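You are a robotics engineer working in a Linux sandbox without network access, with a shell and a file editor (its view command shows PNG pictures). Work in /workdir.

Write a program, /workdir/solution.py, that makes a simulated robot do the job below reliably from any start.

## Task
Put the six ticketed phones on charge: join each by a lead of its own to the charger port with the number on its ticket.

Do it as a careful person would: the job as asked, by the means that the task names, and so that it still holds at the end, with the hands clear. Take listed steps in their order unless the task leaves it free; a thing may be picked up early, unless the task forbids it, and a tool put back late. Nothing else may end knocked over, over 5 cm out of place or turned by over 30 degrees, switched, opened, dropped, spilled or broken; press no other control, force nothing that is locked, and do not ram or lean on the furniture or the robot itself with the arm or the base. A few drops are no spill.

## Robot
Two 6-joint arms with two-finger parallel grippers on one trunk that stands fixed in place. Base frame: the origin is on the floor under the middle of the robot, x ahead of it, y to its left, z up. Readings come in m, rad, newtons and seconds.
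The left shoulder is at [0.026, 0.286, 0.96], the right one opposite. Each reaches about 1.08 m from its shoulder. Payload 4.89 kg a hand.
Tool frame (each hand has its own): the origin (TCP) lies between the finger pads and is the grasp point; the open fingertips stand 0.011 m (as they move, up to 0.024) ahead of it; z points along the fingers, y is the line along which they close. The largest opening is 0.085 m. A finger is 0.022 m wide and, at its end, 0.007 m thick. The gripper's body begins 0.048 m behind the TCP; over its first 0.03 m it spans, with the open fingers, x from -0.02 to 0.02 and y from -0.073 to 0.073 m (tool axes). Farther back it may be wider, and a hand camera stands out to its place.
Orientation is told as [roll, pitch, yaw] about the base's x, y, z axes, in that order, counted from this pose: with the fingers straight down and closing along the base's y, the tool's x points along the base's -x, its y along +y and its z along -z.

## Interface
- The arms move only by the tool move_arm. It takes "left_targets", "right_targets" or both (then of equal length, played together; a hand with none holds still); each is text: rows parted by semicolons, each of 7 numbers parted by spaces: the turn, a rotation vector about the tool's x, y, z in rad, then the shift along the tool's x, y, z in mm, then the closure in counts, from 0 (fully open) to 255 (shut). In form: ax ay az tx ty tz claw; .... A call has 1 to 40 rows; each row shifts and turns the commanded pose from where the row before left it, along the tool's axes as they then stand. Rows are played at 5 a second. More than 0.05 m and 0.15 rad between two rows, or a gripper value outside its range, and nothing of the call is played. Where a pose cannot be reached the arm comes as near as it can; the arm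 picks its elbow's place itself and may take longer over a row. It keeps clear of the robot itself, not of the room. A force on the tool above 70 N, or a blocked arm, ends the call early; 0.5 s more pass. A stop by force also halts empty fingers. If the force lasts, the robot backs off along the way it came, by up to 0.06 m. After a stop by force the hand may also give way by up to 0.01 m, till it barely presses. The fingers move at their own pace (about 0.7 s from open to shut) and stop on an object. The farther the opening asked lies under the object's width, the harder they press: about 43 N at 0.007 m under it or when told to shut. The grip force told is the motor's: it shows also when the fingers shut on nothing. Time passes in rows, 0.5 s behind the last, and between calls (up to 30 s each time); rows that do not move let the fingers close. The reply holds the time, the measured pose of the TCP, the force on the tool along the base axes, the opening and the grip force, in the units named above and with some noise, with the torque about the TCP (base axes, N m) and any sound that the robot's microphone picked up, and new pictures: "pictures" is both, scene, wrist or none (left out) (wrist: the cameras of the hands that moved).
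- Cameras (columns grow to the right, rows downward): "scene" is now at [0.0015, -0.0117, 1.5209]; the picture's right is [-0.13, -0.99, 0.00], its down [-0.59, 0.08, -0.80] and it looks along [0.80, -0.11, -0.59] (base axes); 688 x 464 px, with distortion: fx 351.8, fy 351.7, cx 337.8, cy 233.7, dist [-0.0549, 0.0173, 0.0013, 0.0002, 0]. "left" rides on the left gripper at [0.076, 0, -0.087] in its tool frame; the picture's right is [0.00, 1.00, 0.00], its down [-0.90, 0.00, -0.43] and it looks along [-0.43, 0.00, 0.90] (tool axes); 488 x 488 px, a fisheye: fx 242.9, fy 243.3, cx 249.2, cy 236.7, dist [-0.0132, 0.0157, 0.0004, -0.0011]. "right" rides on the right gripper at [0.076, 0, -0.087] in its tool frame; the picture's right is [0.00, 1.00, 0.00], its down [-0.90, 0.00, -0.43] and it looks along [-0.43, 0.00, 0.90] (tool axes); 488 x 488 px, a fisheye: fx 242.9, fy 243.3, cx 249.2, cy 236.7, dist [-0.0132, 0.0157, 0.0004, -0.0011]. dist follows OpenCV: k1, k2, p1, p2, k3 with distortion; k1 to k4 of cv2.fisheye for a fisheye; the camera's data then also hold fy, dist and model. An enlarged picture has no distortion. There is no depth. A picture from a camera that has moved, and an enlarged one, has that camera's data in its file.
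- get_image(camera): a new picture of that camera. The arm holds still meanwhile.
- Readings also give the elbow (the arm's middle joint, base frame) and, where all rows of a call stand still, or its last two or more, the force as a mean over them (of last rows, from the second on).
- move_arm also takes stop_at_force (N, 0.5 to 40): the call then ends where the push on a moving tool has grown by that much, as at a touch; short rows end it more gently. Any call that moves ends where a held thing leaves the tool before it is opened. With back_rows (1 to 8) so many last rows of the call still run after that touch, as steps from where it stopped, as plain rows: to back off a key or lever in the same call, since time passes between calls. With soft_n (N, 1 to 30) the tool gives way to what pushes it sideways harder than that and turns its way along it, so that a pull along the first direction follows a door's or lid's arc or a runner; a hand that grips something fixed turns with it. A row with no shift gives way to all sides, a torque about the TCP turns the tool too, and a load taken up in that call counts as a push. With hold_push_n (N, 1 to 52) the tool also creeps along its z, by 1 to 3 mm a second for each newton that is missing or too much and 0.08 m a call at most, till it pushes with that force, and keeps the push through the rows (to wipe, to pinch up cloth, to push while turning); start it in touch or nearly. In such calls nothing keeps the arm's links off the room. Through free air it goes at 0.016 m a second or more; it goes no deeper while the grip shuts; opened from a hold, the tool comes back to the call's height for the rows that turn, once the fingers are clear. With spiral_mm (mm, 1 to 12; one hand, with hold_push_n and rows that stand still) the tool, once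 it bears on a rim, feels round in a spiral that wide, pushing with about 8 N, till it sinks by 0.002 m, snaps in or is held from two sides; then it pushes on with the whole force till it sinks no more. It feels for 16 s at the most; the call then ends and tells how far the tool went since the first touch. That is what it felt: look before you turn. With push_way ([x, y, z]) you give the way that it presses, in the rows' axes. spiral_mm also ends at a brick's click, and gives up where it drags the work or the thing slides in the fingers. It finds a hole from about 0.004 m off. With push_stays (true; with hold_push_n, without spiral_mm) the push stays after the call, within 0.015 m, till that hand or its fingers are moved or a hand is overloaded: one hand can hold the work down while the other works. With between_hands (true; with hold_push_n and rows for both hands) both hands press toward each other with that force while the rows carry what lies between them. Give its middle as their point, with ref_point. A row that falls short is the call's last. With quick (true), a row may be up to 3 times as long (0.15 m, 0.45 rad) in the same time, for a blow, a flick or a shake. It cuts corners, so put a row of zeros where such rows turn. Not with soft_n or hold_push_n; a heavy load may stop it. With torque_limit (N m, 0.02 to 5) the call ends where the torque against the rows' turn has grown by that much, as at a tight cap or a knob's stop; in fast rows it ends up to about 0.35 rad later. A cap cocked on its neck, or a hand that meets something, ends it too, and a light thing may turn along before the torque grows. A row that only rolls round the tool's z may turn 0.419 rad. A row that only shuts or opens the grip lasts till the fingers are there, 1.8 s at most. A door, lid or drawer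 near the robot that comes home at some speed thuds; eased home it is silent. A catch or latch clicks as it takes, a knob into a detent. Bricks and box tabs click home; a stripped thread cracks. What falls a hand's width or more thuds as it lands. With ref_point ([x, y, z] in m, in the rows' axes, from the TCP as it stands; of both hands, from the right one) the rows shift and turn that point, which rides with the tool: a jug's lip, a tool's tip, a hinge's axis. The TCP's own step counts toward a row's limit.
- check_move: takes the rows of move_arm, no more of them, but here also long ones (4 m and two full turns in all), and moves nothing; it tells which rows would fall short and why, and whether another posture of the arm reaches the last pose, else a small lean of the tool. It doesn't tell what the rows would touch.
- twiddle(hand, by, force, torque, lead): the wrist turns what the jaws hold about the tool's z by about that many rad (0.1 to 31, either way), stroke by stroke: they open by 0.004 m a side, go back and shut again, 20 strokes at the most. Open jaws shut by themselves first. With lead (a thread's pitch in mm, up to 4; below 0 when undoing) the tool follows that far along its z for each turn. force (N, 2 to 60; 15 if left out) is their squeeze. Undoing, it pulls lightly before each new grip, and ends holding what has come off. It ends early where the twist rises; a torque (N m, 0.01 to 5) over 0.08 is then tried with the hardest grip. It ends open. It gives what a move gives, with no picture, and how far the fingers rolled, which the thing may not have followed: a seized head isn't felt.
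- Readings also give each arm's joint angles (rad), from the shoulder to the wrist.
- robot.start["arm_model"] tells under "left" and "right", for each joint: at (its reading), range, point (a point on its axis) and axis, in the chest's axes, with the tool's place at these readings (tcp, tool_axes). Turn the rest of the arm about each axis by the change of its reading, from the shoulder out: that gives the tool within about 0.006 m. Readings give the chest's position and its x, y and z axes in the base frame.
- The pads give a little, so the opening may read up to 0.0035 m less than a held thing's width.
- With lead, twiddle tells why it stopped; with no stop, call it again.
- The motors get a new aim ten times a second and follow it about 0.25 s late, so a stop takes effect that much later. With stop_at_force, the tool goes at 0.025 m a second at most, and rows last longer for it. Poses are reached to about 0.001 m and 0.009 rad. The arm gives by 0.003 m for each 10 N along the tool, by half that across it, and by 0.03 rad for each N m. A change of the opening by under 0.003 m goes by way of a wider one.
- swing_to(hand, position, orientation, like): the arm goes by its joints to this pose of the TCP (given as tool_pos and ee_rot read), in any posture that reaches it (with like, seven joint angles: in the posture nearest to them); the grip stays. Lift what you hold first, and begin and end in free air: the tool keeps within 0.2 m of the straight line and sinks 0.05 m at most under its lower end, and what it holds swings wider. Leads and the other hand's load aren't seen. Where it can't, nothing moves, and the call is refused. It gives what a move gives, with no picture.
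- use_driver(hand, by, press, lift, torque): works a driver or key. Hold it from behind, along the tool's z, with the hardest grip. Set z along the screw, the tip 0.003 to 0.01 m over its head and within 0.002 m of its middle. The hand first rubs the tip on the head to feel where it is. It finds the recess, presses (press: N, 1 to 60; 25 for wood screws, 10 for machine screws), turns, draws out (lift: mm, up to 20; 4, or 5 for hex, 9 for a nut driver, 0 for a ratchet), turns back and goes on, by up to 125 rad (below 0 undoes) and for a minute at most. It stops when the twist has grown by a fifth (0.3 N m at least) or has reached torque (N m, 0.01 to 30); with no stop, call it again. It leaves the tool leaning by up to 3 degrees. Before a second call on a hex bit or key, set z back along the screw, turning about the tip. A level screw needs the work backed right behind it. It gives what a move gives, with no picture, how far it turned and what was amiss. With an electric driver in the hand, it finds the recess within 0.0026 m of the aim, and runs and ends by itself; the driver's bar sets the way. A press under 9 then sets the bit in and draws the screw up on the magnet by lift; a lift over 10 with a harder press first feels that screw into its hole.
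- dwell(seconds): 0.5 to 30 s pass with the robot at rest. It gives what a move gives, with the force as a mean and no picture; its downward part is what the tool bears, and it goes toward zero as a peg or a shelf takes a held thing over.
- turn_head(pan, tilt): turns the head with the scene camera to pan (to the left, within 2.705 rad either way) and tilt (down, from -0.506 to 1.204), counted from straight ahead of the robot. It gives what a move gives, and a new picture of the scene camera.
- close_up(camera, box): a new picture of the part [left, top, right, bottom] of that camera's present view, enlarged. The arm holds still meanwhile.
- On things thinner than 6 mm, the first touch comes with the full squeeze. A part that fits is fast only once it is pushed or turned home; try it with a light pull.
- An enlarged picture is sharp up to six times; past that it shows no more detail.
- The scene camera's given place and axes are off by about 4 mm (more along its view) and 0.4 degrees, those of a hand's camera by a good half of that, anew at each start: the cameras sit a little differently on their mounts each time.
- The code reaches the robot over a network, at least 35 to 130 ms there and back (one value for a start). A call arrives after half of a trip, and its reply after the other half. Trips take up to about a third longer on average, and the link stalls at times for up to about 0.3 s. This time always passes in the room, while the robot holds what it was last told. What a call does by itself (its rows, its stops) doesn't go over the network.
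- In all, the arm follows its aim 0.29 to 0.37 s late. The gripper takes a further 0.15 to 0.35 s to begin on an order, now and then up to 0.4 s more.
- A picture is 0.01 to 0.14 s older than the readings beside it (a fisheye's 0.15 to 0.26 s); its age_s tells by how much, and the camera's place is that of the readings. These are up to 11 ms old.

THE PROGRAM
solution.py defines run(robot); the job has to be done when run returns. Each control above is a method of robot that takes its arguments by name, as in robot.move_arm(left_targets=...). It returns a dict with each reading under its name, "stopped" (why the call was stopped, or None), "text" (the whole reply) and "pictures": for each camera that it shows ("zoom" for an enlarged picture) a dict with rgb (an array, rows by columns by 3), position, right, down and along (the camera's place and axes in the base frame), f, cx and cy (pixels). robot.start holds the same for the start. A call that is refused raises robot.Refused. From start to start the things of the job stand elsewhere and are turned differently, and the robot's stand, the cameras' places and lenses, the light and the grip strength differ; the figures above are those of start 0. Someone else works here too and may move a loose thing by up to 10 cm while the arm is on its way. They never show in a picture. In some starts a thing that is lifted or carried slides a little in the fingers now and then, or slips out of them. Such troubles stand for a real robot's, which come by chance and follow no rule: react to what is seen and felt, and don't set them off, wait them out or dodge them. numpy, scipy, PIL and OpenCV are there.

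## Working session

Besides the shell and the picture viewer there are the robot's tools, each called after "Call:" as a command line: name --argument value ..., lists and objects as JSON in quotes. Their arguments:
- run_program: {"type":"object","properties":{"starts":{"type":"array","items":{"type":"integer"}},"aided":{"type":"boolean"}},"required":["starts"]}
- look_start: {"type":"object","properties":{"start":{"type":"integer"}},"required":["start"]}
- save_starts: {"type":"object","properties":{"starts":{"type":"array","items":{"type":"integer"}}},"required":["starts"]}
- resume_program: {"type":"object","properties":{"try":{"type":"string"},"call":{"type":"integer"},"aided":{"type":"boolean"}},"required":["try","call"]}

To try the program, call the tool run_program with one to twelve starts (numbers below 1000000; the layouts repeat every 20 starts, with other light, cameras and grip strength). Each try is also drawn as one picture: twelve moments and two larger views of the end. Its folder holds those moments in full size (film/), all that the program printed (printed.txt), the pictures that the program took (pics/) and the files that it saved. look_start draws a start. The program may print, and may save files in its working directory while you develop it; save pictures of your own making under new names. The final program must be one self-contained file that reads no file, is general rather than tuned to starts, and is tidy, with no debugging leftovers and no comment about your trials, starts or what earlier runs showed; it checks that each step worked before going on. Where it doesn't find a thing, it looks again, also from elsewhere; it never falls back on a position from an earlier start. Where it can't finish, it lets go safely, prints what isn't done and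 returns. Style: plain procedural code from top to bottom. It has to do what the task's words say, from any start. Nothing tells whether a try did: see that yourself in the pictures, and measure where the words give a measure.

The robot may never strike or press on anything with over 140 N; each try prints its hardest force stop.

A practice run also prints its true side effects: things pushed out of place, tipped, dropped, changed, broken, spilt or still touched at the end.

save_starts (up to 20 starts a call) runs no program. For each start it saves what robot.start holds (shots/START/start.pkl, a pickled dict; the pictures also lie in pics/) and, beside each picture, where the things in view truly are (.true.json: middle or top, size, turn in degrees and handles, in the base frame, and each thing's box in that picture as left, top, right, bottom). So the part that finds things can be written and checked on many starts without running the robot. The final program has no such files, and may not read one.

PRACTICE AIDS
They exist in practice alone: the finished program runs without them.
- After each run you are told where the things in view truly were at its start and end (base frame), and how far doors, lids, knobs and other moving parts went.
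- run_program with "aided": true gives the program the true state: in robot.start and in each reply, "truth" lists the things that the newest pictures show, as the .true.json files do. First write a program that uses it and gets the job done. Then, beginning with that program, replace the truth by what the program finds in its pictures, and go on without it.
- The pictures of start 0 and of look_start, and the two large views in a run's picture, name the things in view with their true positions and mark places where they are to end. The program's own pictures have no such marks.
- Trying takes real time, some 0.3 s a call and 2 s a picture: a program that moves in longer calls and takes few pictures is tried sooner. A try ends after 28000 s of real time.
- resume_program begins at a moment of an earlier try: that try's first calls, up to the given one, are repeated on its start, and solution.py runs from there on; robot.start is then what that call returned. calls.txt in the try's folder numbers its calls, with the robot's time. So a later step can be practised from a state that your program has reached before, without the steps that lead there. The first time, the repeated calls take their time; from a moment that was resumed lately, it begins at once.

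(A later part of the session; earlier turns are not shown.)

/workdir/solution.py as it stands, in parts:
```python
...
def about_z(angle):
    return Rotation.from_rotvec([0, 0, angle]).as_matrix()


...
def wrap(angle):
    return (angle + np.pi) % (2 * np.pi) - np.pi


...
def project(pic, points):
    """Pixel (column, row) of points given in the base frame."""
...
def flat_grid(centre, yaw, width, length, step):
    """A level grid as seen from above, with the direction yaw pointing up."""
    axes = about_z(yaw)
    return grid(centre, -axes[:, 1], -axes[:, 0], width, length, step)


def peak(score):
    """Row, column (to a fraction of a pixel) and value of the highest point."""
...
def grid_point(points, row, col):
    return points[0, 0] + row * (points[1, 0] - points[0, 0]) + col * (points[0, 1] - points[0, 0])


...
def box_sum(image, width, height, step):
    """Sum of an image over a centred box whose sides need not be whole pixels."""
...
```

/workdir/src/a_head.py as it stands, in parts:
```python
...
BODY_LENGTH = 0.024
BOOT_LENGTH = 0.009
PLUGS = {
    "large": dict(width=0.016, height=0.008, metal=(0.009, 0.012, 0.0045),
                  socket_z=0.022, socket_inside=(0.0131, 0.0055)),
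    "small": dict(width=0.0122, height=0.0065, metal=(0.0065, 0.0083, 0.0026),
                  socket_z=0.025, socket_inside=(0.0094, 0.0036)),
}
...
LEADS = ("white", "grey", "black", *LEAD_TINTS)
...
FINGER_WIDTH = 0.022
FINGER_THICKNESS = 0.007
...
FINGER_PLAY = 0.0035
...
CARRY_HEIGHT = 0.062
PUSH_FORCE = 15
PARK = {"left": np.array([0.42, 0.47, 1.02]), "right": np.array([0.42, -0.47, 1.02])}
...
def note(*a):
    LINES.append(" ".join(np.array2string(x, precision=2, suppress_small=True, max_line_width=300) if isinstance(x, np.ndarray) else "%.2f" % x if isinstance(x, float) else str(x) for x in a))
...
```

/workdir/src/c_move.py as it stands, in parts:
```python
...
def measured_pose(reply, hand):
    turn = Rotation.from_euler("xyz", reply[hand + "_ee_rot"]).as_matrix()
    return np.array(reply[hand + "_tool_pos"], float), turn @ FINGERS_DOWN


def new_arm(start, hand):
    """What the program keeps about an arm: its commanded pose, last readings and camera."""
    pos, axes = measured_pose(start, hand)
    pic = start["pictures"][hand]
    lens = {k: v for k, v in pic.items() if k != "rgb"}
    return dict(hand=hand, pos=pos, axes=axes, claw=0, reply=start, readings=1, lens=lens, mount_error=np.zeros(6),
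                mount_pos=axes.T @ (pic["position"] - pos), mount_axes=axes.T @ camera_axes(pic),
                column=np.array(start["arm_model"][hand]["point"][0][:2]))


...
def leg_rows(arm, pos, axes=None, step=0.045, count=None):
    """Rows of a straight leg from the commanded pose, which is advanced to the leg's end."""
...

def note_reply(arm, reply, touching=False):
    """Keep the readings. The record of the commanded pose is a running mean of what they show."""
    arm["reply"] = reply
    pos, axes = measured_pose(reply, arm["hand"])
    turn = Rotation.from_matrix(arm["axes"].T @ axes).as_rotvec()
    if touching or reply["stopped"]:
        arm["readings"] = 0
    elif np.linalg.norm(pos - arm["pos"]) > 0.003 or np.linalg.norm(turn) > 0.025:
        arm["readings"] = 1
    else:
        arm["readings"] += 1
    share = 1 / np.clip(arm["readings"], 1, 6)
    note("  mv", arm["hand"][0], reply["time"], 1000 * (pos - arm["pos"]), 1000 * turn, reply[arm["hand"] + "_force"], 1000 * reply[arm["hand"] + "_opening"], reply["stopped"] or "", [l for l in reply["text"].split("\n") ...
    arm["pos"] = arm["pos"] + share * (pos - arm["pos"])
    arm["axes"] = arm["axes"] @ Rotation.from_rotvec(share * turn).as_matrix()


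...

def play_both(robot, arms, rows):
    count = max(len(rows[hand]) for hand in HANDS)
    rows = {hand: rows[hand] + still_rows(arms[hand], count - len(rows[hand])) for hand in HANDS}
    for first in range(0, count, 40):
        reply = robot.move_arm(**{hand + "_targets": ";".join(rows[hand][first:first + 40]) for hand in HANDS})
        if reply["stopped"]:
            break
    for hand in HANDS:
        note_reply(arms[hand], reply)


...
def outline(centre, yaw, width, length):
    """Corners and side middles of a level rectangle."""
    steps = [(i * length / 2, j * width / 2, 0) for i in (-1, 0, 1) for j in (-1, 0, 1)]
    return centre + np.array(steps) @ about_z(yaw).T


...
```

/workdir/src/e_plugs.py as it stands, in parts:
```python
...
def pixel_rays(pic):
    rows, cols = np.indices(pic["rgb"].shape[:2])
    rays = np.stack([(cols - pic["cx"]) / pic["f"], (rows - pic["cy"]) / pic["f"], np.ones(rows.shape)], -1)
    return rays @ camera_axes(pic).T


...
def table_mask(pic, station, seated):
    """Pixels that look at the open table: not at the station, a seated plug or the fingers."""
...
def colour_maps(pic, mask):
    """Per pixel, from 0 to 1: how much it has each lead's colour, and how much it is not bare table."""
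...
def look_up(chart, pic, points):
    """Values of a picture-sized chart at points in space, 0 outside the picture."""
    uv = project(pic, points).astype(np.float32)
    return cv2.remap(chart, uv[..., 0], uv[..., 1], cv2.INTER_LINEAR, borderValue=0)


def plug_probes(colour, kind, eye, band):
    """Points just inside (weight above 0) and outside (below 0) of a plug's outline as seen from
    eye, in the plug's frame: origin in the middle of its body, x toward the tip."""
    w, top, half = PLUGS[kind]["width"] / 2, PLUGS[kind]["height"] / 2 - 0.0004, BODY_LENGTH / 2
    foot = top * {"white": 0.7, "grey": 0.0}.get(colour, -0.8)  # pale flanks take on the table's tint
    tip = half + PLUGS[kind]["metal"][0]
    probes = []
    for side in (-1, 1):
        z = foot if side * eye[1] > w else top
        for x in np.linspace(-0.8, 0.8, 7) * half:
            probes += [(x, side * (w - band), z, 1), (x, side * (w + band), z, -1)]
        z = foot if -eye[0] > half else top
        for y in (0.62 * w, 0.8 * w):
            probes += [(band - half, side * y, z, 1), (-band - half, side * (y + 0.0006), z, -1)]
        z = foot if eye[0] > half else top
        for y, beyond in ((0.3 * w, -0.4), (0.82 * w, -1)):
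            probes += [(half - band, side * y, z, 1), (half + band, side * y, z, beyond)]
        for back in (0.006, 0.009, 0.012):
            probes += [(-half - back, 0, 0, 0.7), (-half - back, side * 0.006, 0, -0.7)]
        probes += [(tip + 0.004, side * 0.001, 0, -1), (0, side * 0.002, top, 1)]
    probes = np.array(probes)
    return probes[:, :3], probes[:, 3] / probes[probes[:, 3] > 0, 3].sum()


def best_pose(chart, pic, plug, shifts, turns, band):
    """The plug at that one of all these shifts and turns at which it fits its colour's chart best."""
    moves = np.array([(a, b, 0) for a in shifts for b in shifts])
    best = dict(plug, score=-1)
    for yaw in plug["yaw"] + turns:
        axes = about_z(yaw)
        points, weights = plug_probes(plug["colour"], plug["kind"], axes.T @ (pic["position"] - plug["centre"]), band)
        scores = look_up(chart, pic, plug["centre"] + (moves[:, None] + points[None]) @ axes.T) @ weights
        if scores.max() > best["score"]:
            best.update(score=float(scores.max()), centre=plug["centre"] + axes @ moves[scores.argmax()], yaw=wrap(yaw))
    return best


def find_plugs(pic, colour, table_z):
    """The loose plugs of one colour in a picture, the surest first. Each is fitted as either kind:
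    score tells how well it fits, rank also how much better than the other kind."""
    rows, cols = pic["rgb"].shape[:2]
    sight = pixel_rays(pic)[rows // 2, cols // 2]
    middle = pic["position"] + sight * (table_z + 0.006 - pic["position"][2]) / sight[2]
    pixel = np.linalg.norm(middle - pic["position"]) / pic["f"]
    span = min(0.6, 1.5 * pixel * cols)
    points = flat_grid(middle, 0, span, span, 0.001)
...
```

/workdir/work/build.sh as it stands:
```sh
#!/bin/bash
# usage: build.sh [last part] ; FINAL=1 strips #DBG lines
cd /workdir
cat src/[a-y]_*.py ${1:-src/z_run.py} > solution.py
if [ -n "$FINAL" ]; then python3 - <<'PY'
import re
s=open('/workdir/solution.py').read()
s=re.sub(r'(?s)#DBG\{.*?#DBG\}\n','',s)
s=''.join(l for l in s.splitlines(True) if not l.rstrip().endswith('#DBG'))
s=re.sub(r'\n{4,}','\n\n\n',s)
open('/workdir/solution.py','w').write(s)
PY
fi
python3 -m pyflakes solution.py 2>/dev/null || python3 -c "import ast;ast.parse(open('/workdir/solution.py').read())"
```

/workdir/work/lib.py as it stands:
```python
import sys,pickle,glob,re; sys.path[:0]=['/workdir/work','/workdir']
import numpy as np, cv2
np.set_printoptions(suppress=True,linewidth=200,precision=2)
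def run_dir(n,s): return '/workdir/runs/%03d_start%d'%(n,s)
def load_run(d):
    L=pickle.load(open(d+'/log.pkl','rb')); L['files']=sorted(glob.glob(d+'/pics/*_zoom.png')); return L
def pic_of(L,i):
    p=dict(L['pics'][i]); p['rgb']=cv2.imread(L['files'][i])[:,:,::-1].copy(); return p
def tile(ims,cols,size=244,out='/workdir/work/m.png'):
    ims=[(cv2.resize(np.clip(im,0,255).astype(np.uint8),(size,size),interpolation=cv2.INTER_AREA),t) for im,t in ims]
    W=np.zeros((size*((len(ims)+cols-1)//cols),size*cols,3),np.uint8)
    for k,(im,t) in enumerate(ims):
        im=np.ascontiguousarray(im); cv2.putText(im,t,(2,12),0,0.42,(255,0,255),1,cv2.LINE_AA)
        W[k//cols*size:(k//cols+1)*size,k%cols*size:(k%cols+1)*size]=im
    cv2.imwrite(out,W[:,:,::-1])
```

View /workdir/work/m.png

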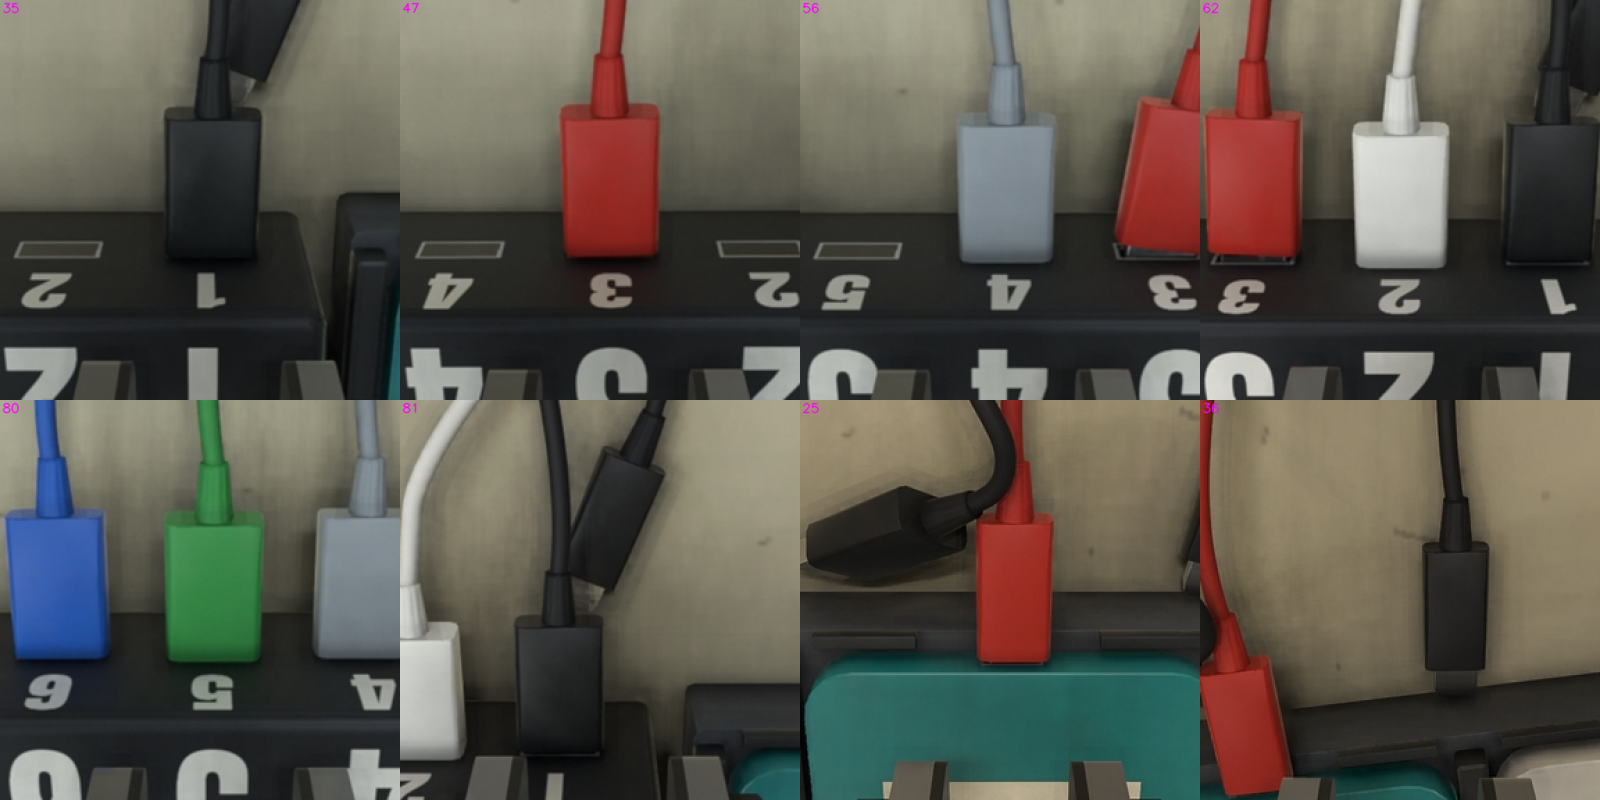

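```bash
cd /workdir && grep -m1 "stopped in row" runs/007_start0/log.txt | cut -c100-500; cp -r src work/src_007 && python3 - <<'E'
s=open('src/c_move.py').read()
old=s[s.index('def note_reply'):s.index('def play_both(')]
new='''def note_reply(arm, reply, pushing=False):
    """Keep the readings. The record of the commanded pose is a running mean of what they show."""
    arm["reply"] = reply
    pos, axes = measured_pose(reply, arm["hand"])
    shift, turn = pos - arm["pos"], Rotation.from_matrix(arm["axes"].T @ axes).as_rotvec()
    note("  mv", arm["hand"][0], reply["time"], 1000 * shift, 1000 * turn, reply[arm["hand"] + "_force"], 1000 * reply[arm["hand"] + "_opening"], (reply["stopped"] or "")[:90], [l for l in reply["text"].split("\\n") if "heard" in l] or "")  #DBG
    if pushing and not reply["stopped"]:
        ahead = -arm["axes"][:, 0]
        arm["pos"] = arm["pos"] + ahead * (ahead @ (shift - ARM_GIVE * np.array(reply[arm["hand"] + "_force"])))
        arm["readings"] = 2
        return
    if reply["stopped"] or np.linalg.norm(shift) > 0.008 or np.linalg.norm(turn) > 0.04:
        arm["readings"] = 0
    share = 1 / min(arm["readings"] + 1, 8)
    arm["readings"] = max(arm["readings"] + 1, 3)
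    arm["pos"] = arm["pos"] + share * shift
    arm["axes"] = arm["axes"] @ Rotation.from_rotvec(share * turn).as_matrix()


def play(robot, arm, rows, **options):
    for first in range(0, len(rows), 40):
        reply = robot.move_arm(**{arm["hand"] + "_targets": ";".join(rows[first:first + 40])}, **options)
        if reply["stopped"]:
            break
    note_reply(arm, reply, "hold_push_n" in options)
    return reply


def trim(robot, arm, place, tolerance, point=np.zeros(3)):
    """Take out the arm's play: nudge a point of the tool to a place, within a tolerance for each axis."""
    for _ in range(4):
        pos, axes = measured_pose(arm["reply"], arm["hand"])
        miss = place - pos - axes @ point
        if arm["reply"]["stopped"] or np.all(np.abs(miss) < tolerance) or np.linalg.norm(miss) > 0.008:
            return
        play(robot, arm, leg_rows(arm, arm["pos"] + 0.8 * miss), stop_at_force=4)


'''
s=s.replace(old,new).replace('readings=1,','readings=3,')
open('src/c_move.py','w').write(s)

s=open('src/a_head.py').read()
s=s.replace('PUSH_FORCE = 15','PUSH_FORCE = 20\nARM_GIVE = 0.0003')
s=s.replace('''socket_z=0.022, socket_inside''','''socket_z=0.022, aim_over=0.0008, socket_inside''').replace('''socket_z=0.025, socket_inside''','''socket_z=0.025, aim_over=0.0, socket_inside''')
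s=s.replace('''BOOT_LENGTH = 0.009
''','''BOOT_WIDTH = 0.006
CABLE_WIDTH = 0.0036
ROW_X = -0.038
''')
open('src/a_head.py','w').write(s)

s=open('src/e_plugs.py').read()
s=s.replace('''def plug_probes(colour, kind, eye, band):
    """Points just inside (weight above 0) and outside (below 0) of a plug's outline as seen from
    eye, in the plug's frame: origin in the middle of its body, x toward the tip."""
''','''def plug_probes(plug, eye, band):
    """Points just inside (weight above 0) and outside (below 0) of a plug's outline as seen from
    eye, in the plug's frame: origin in the middle of its body, x toward the tip. Of a plug in a
    socket only the rear part stands against the table."""
    colour, kind = plug["colour"], plug["kind"]
''')
s=s.replace('''    probes = np.array(probes)
''','''    probes = np.array([probe for probe in probes if probe[0] < -0.002 or not plug.get("in_socket")])
''')
s=s.replace('''plug_probes(plug["colour"], plug["kind"], axes.T''','''plug_probes(plug, axes.T''')
old=s[s.index('def find_plugs'):]
new='''def lead_chart(pic, colour, pixel):
    """A lead's colour map, at one half where another lead may hide it."""
    others = np.max([pic["maps"][name] for name in LEADS if name != colour], 0)
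    return cv2.GaussianBlur(np.maximum(pic["maps"][colour], 0.4 * others), (0, 0), 0.0004 / pixel)


def refine_pose(chart, pic, plug):
    for reach, turn, band in ((0.002, 0.12, 0.0013), (0.0007, 0.04, 0.001)):
        plug = best_pose(chart, pic, plug, np.linspace(-reach, reach, 9), np.linspace(-turn, turn, 7), band)
    return plug


def find_plugs(pic, colour, table_z):
    """The loose plugs of one colour in a picture, each fitted as either kind."""
    rows, cols = pic["rgb"].shape[:2]
    sight = pixel_rays(pic)[rows // 2, cols // 2]
    middle = pic["position"] + sight * (table_z + 0.006 - pic["position"][2]) / sight[2]
    pixel = np.linalg.norm(middle - pic["position"]) / pic["f"]
    span = min(0.6, 1.5 * pixel * cols)
    points = flat_grid(middle, 0, span, span, 0.001)
    disc = cv2.getStructuringElement(cv2.MORPH_ELLIPSE, (13, 13)).astype(np.float32)
    solid = cv2.filter2D(look_up(pic["maps"][colour], pic, points), -1, disc / disc.sum())
    solid = cv2.GaussianBlur(solid, (0, 0), 2.5)
    chart = lead_chart(pic, colour, pixel)
    found = []
    for _ in range(5):
        row, col, value = peak(solid)
        if value < 0.34:
            break
        cv2.circle(solid, (round(col), round(row)), 17, 0, -1)
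        fits = {}
        for kind in PLUGS:
            centre = np.array([*grid_point(points, row, col)[:2], table_z + PLUGS[kind]["height"] / 2])
            plug = best_pose(chart, pic, dict(colour=colour, kind=kind, centre=centre, yaw=0.0),
                             np.linspace(-0.009, 0.009, 13), np.radians(np.arange(0, 360, 10)), 0.0018)
            fits[kind] = refine_pose(chart, pic, plug)
        best = max(fits.values(), key=lambda plug: plug["score"])
        corners = project(pic, outline(best["centre"], best["yaw"], 0.022, 0.036))
        if best["score"] > 0.4 and corners.min() > 0 and corners.max() < cols - 1:
            found.append((best["score"], best["centre"], fits))
    kept = []
    for _, centre, fits in sorted(found, key=lambda entry: -entry[0]):
        if all(np.linalg.norm(centre - other) > 0.013 for other, _ in kept):
            kept.append((centre, fits))
    return [fits for _, fits in kept]


def clutter_round(job, pic, plug):
    """Millimetre maps round a plug, in its frame: what is in the fingers' way, what of that is taller
    than a cable on the table, and what lies on the plug itself."""
    shape, table_z = PLUGS[plug["kind"]], job["station"]["origin"][2]
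    along, across = np.meshgrid(np.arange(-50, 41) * 0.001, np.arange(-30, 31) * 0.001, indexing="ij")
    flat = np.stack([along, across, np.zeros_like(along)], -1) @ about_z(plug["yaw"]).T + [*plug["centre"][:2], table_z]
    low, top = flat + [0, 0, 0.003], flat + [0, 0, shape["height"]]
    half = np.where(along > -BODY_LENGTH / 2 - 0.002, shape["width"], BOOT_WIDTH) / 2
    own = cv2.dilate(look_up(pic["maps"][plug["colour"]], pic, low), np.ones((3, 3))) > 0.3
    taken = (look_up(pic["maps"]["any"], pic, low) > 0.5) & (np.abs(across) > half + np.where(own, 0.0045, 0.0018))
    tall = cv2.morphologyEx(taken.astype(np.uint8), cv2.MORPH_OPEN, cv2.getStructuringElement(cv2.MORPH_ELLIPSE, (7, 7))) > 0
    for end in job["ends"]:
        if end["seated"]:
            tall |= taken & (np.linalg.norm(low - end["socket"], axis=-1) < 0.1)
    shut_off = look_up(pic["mask"].astype(np.float32), pic, low) < 0.5
    others = np.max([look_up(pic["maps"][name], pic, top) for name in LEADS if name != plug["colour"]], 0)
    on_top = ((others > 0.5) & (look_up(pic["maps"][plug["colour"]], pic, top) < 0.3)
              & (np.abs(across) < shape["width"] / 2 - 0.0005) & (np.abs(along) < BODY_LENGTH / 2 - 0.0015))
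    return dict(along=along, across=across, taken=taken | shut_off, tall=tall | shut_off, on_top=on_top)


def choose_grip(job, pic, plug, tried):
    """Where along a plug, and how far over the table, the fingers meet the least clutter. A grip that
    is fit for plugging in is called true; the others serve to bring the plug into the clear."""
    maps, shape = clutter_round(job, pic, plug), PLUGS[plug["kind"]]
    grips = []
    for shift in np.arange(-30, 18) * 0.001:
        width = shape["width"] if shift > -0.0245 else BOOT_WIDTH
        swept = ((np.abs(maps["across"]) < width / 2 + FINGER_PLAY + FINGER_THICKNESS + 0.001)
                 & (np.abs(maps["along"] - shift) < FINGER_WIDTH / 2 + 0.001))
        taken, tall, on_top = [int((maps[name] & swept).sum()) for name in ("taken", "tall", "on_top")]
        true = -0.0105 < shift < -0.0025
        cost = 500 * abs(shift + 0.005) + 2 * max(on_top - 8, 0)
        grips.append(dict(shift=shift, width=width, lift=0.001, true=true, cost=cost + taken + (0 if true else 12)))
        if true:
            grips.append(dict(shift=shift, width=width, lift=0.0042, true=False, cost=cost + 14 + tall + 0.05 * taken))
    for grip in grips:
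        grip["cost"] += 20 * sum(old["lift"] == grip["lift"] and abs(old["shift"] - grip["shift"]) < 0.008 for old in tried)
    grip = min(grips, key=lambda grip: grip["cost"])
    grip["true"] &= abs(wrap(plug["yaw"] - job["station"]["yaw"])) < 2.0
    grip["covered"] = maps["on_top"].sum() > 8
    return grip


def cable_grip(job, pic, colour, near, least):
    """Place and heading of a stretch of a lead's cable, near a point but least away from it, that has
    room for the fingers on both sides; None if there is none."""
    step, best = 0.001, (160, None)
    centre = np.array([*near[:2], job["station"]["origin"][2] + CABLE_WIDTH / 2])
    for yaw in job["station"]["yaw"] + np.radians(np.arange(-90, 90, 12)):
        points = flat_grid(centre, yaw, 0.22, 0.22, step)
        line = box_sum(look_up(pic["maps"][colour], pic, points), 0.0025, 0.02, step) / (0.0025 * 0.02)
        taken = 1 - look_up(pic["mask"] - pic["maps"]["any"], pic, points)
        beside = 1e6 * (box_sum(taken, 0.028, 0.026, step) - box_sum(taken, 0.008, 0.026, step))
        distance = np.linalg.norm(points - centre, axis=-1)
        row, col, value = peak(-(beside + 200 * (1 - line) + 800 * distance + 200 * (distance < least)))
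        if -value < best[0]:
            best = (-value, (grid_point(points, row, col), yaw))
    note("cable", colour, best[0])  #DBG
    return best[1]


def seat_of(job, pic, end):
    """How a plug sits in its socket: the fit's score, how far it stands out, and its turn."""
    yaw = job["station"]["yaw"]
    home = end["socket"] - about_z(yaw)[:, 0] * BODY_LENGTH / 2
    chart = lead_chart(pic, end["colour"], np.linalg.norm(home - pic["position"]) / pic["f"])
    plug = dict(colour=end["colour"], kind=end["kind"], centre=home, yaw=yaw, in_socket=True)
    plug = best_pose(chart, pic, plug, np.linspace(-0.007, 0.007, 15), np.linspace(-0.24, 0.24, 7), 0.0018)
    plug = refine_pose(chart, pic, plug)
    return plug, about_z(yaw).T @ (home - plug["centre"]), wrap(plug["yaw"] - yaw)
'''
s=s.replace(old,new)
open('src/e_plugs.py','w').write(s)
E
work/build.sh; cat > work/t10.py <<'E'
from lib import *
from solution import *
for s in (0,6):
    L=load_run(run_dir(7,s)); st=L['job']['station']
    for e in L['events']:
        if e[0]=='after':
            p=pic_of(L,e[1]); p['mask']=table_mask(p,st,[]); p['maps']=colour_maps(p,p['mask'])
            ends=[x for x in L['job']['ends'] if (x['colour'],x['kind'])==e[2:4]]
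            if s==0 and e[1] in (56,62,80): ends=[x for x in L['job']['ends'] if x['kind']=='large' and np.linalg.norm(x['socket']-e[4])<.03]
            for end in ends:
                plug,off,turn=seat_of(dict(station=st),p,end)
                print(s,e[1],end['colour'],end['kind'],'%.2f'%plug['score'],1000*off[:2],'%.1f'%np.degrees(turn))
E
python3 work/t10.py
```

```text
hand): the force on the tool changed by as much as was asked; the commanded pose now lies on the row's line, as far along as the tool got 
0 35 black large 0.79 [-0.5  -0.83] 0.8
0 38 blue small 0.96 [-1.17 -0.5 ] -0.8
0 41 blue large 0.98 [-0.17 -0.17] 0.0
0 44 red small 0.98 [-1.35 -0.  ] 0.0
0 47 red large 0.99 [ 0.83 -0.  ] 0.0
0 50 grey small 0.96 [-0.92 -0.1 ] 0.0
0 56 red large 0.96 [ 1.76 -1.8 ] -7.6
0 56 grey large 0.83 [1.05 0.16] 0.8
0 56 green large 0.00 [11.96  6.67] -22.9
0 59 white small 0.97 [-0.47 -0.63] 0.8
0 62 black large 0.67 [ 0.28 -0.18] 3.1
0 62 red large 0.96 [ 1.76 -1.  ] -3.1
0 62 white large 0.99 [ 1.36 -0.1 ] -0.8
0 80 blue large 0.96 [ 0.17 -0.5 ] 0.0
0 80 grey large 0.83 [1.37 0.63] 0.0
0 80 green large 0.99 [-0.18 -0.32] 0.0
0 91 black small 0.85 [-1.86 -0.71] 3.1
0 95 green small 0.98 [-1.17  0.  ] -0.8
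6 25 red small 0.91 [ 0.36 -0.98] -1.5
6 29 red large 0.99 [-0.17 -0.32] 0.0
6 32 blue small 0.95 [-0.68 -0.19] -0.8
6 35 blue large 0.98 [ 0.7  -0.34] 0.0
6 39 black small 0.89 [-1.18 -0.17] -0.8
6 50 grey small 0.95 [0.01 0.35] -2.3
6 65 white small 0.96 [-0.3  -0.51] 1.5
6 69 white large 0.97 [ 1.17 -0.  ] -1.5
6 72 green small 0.99 [-1.09  0.08] -0.8
```

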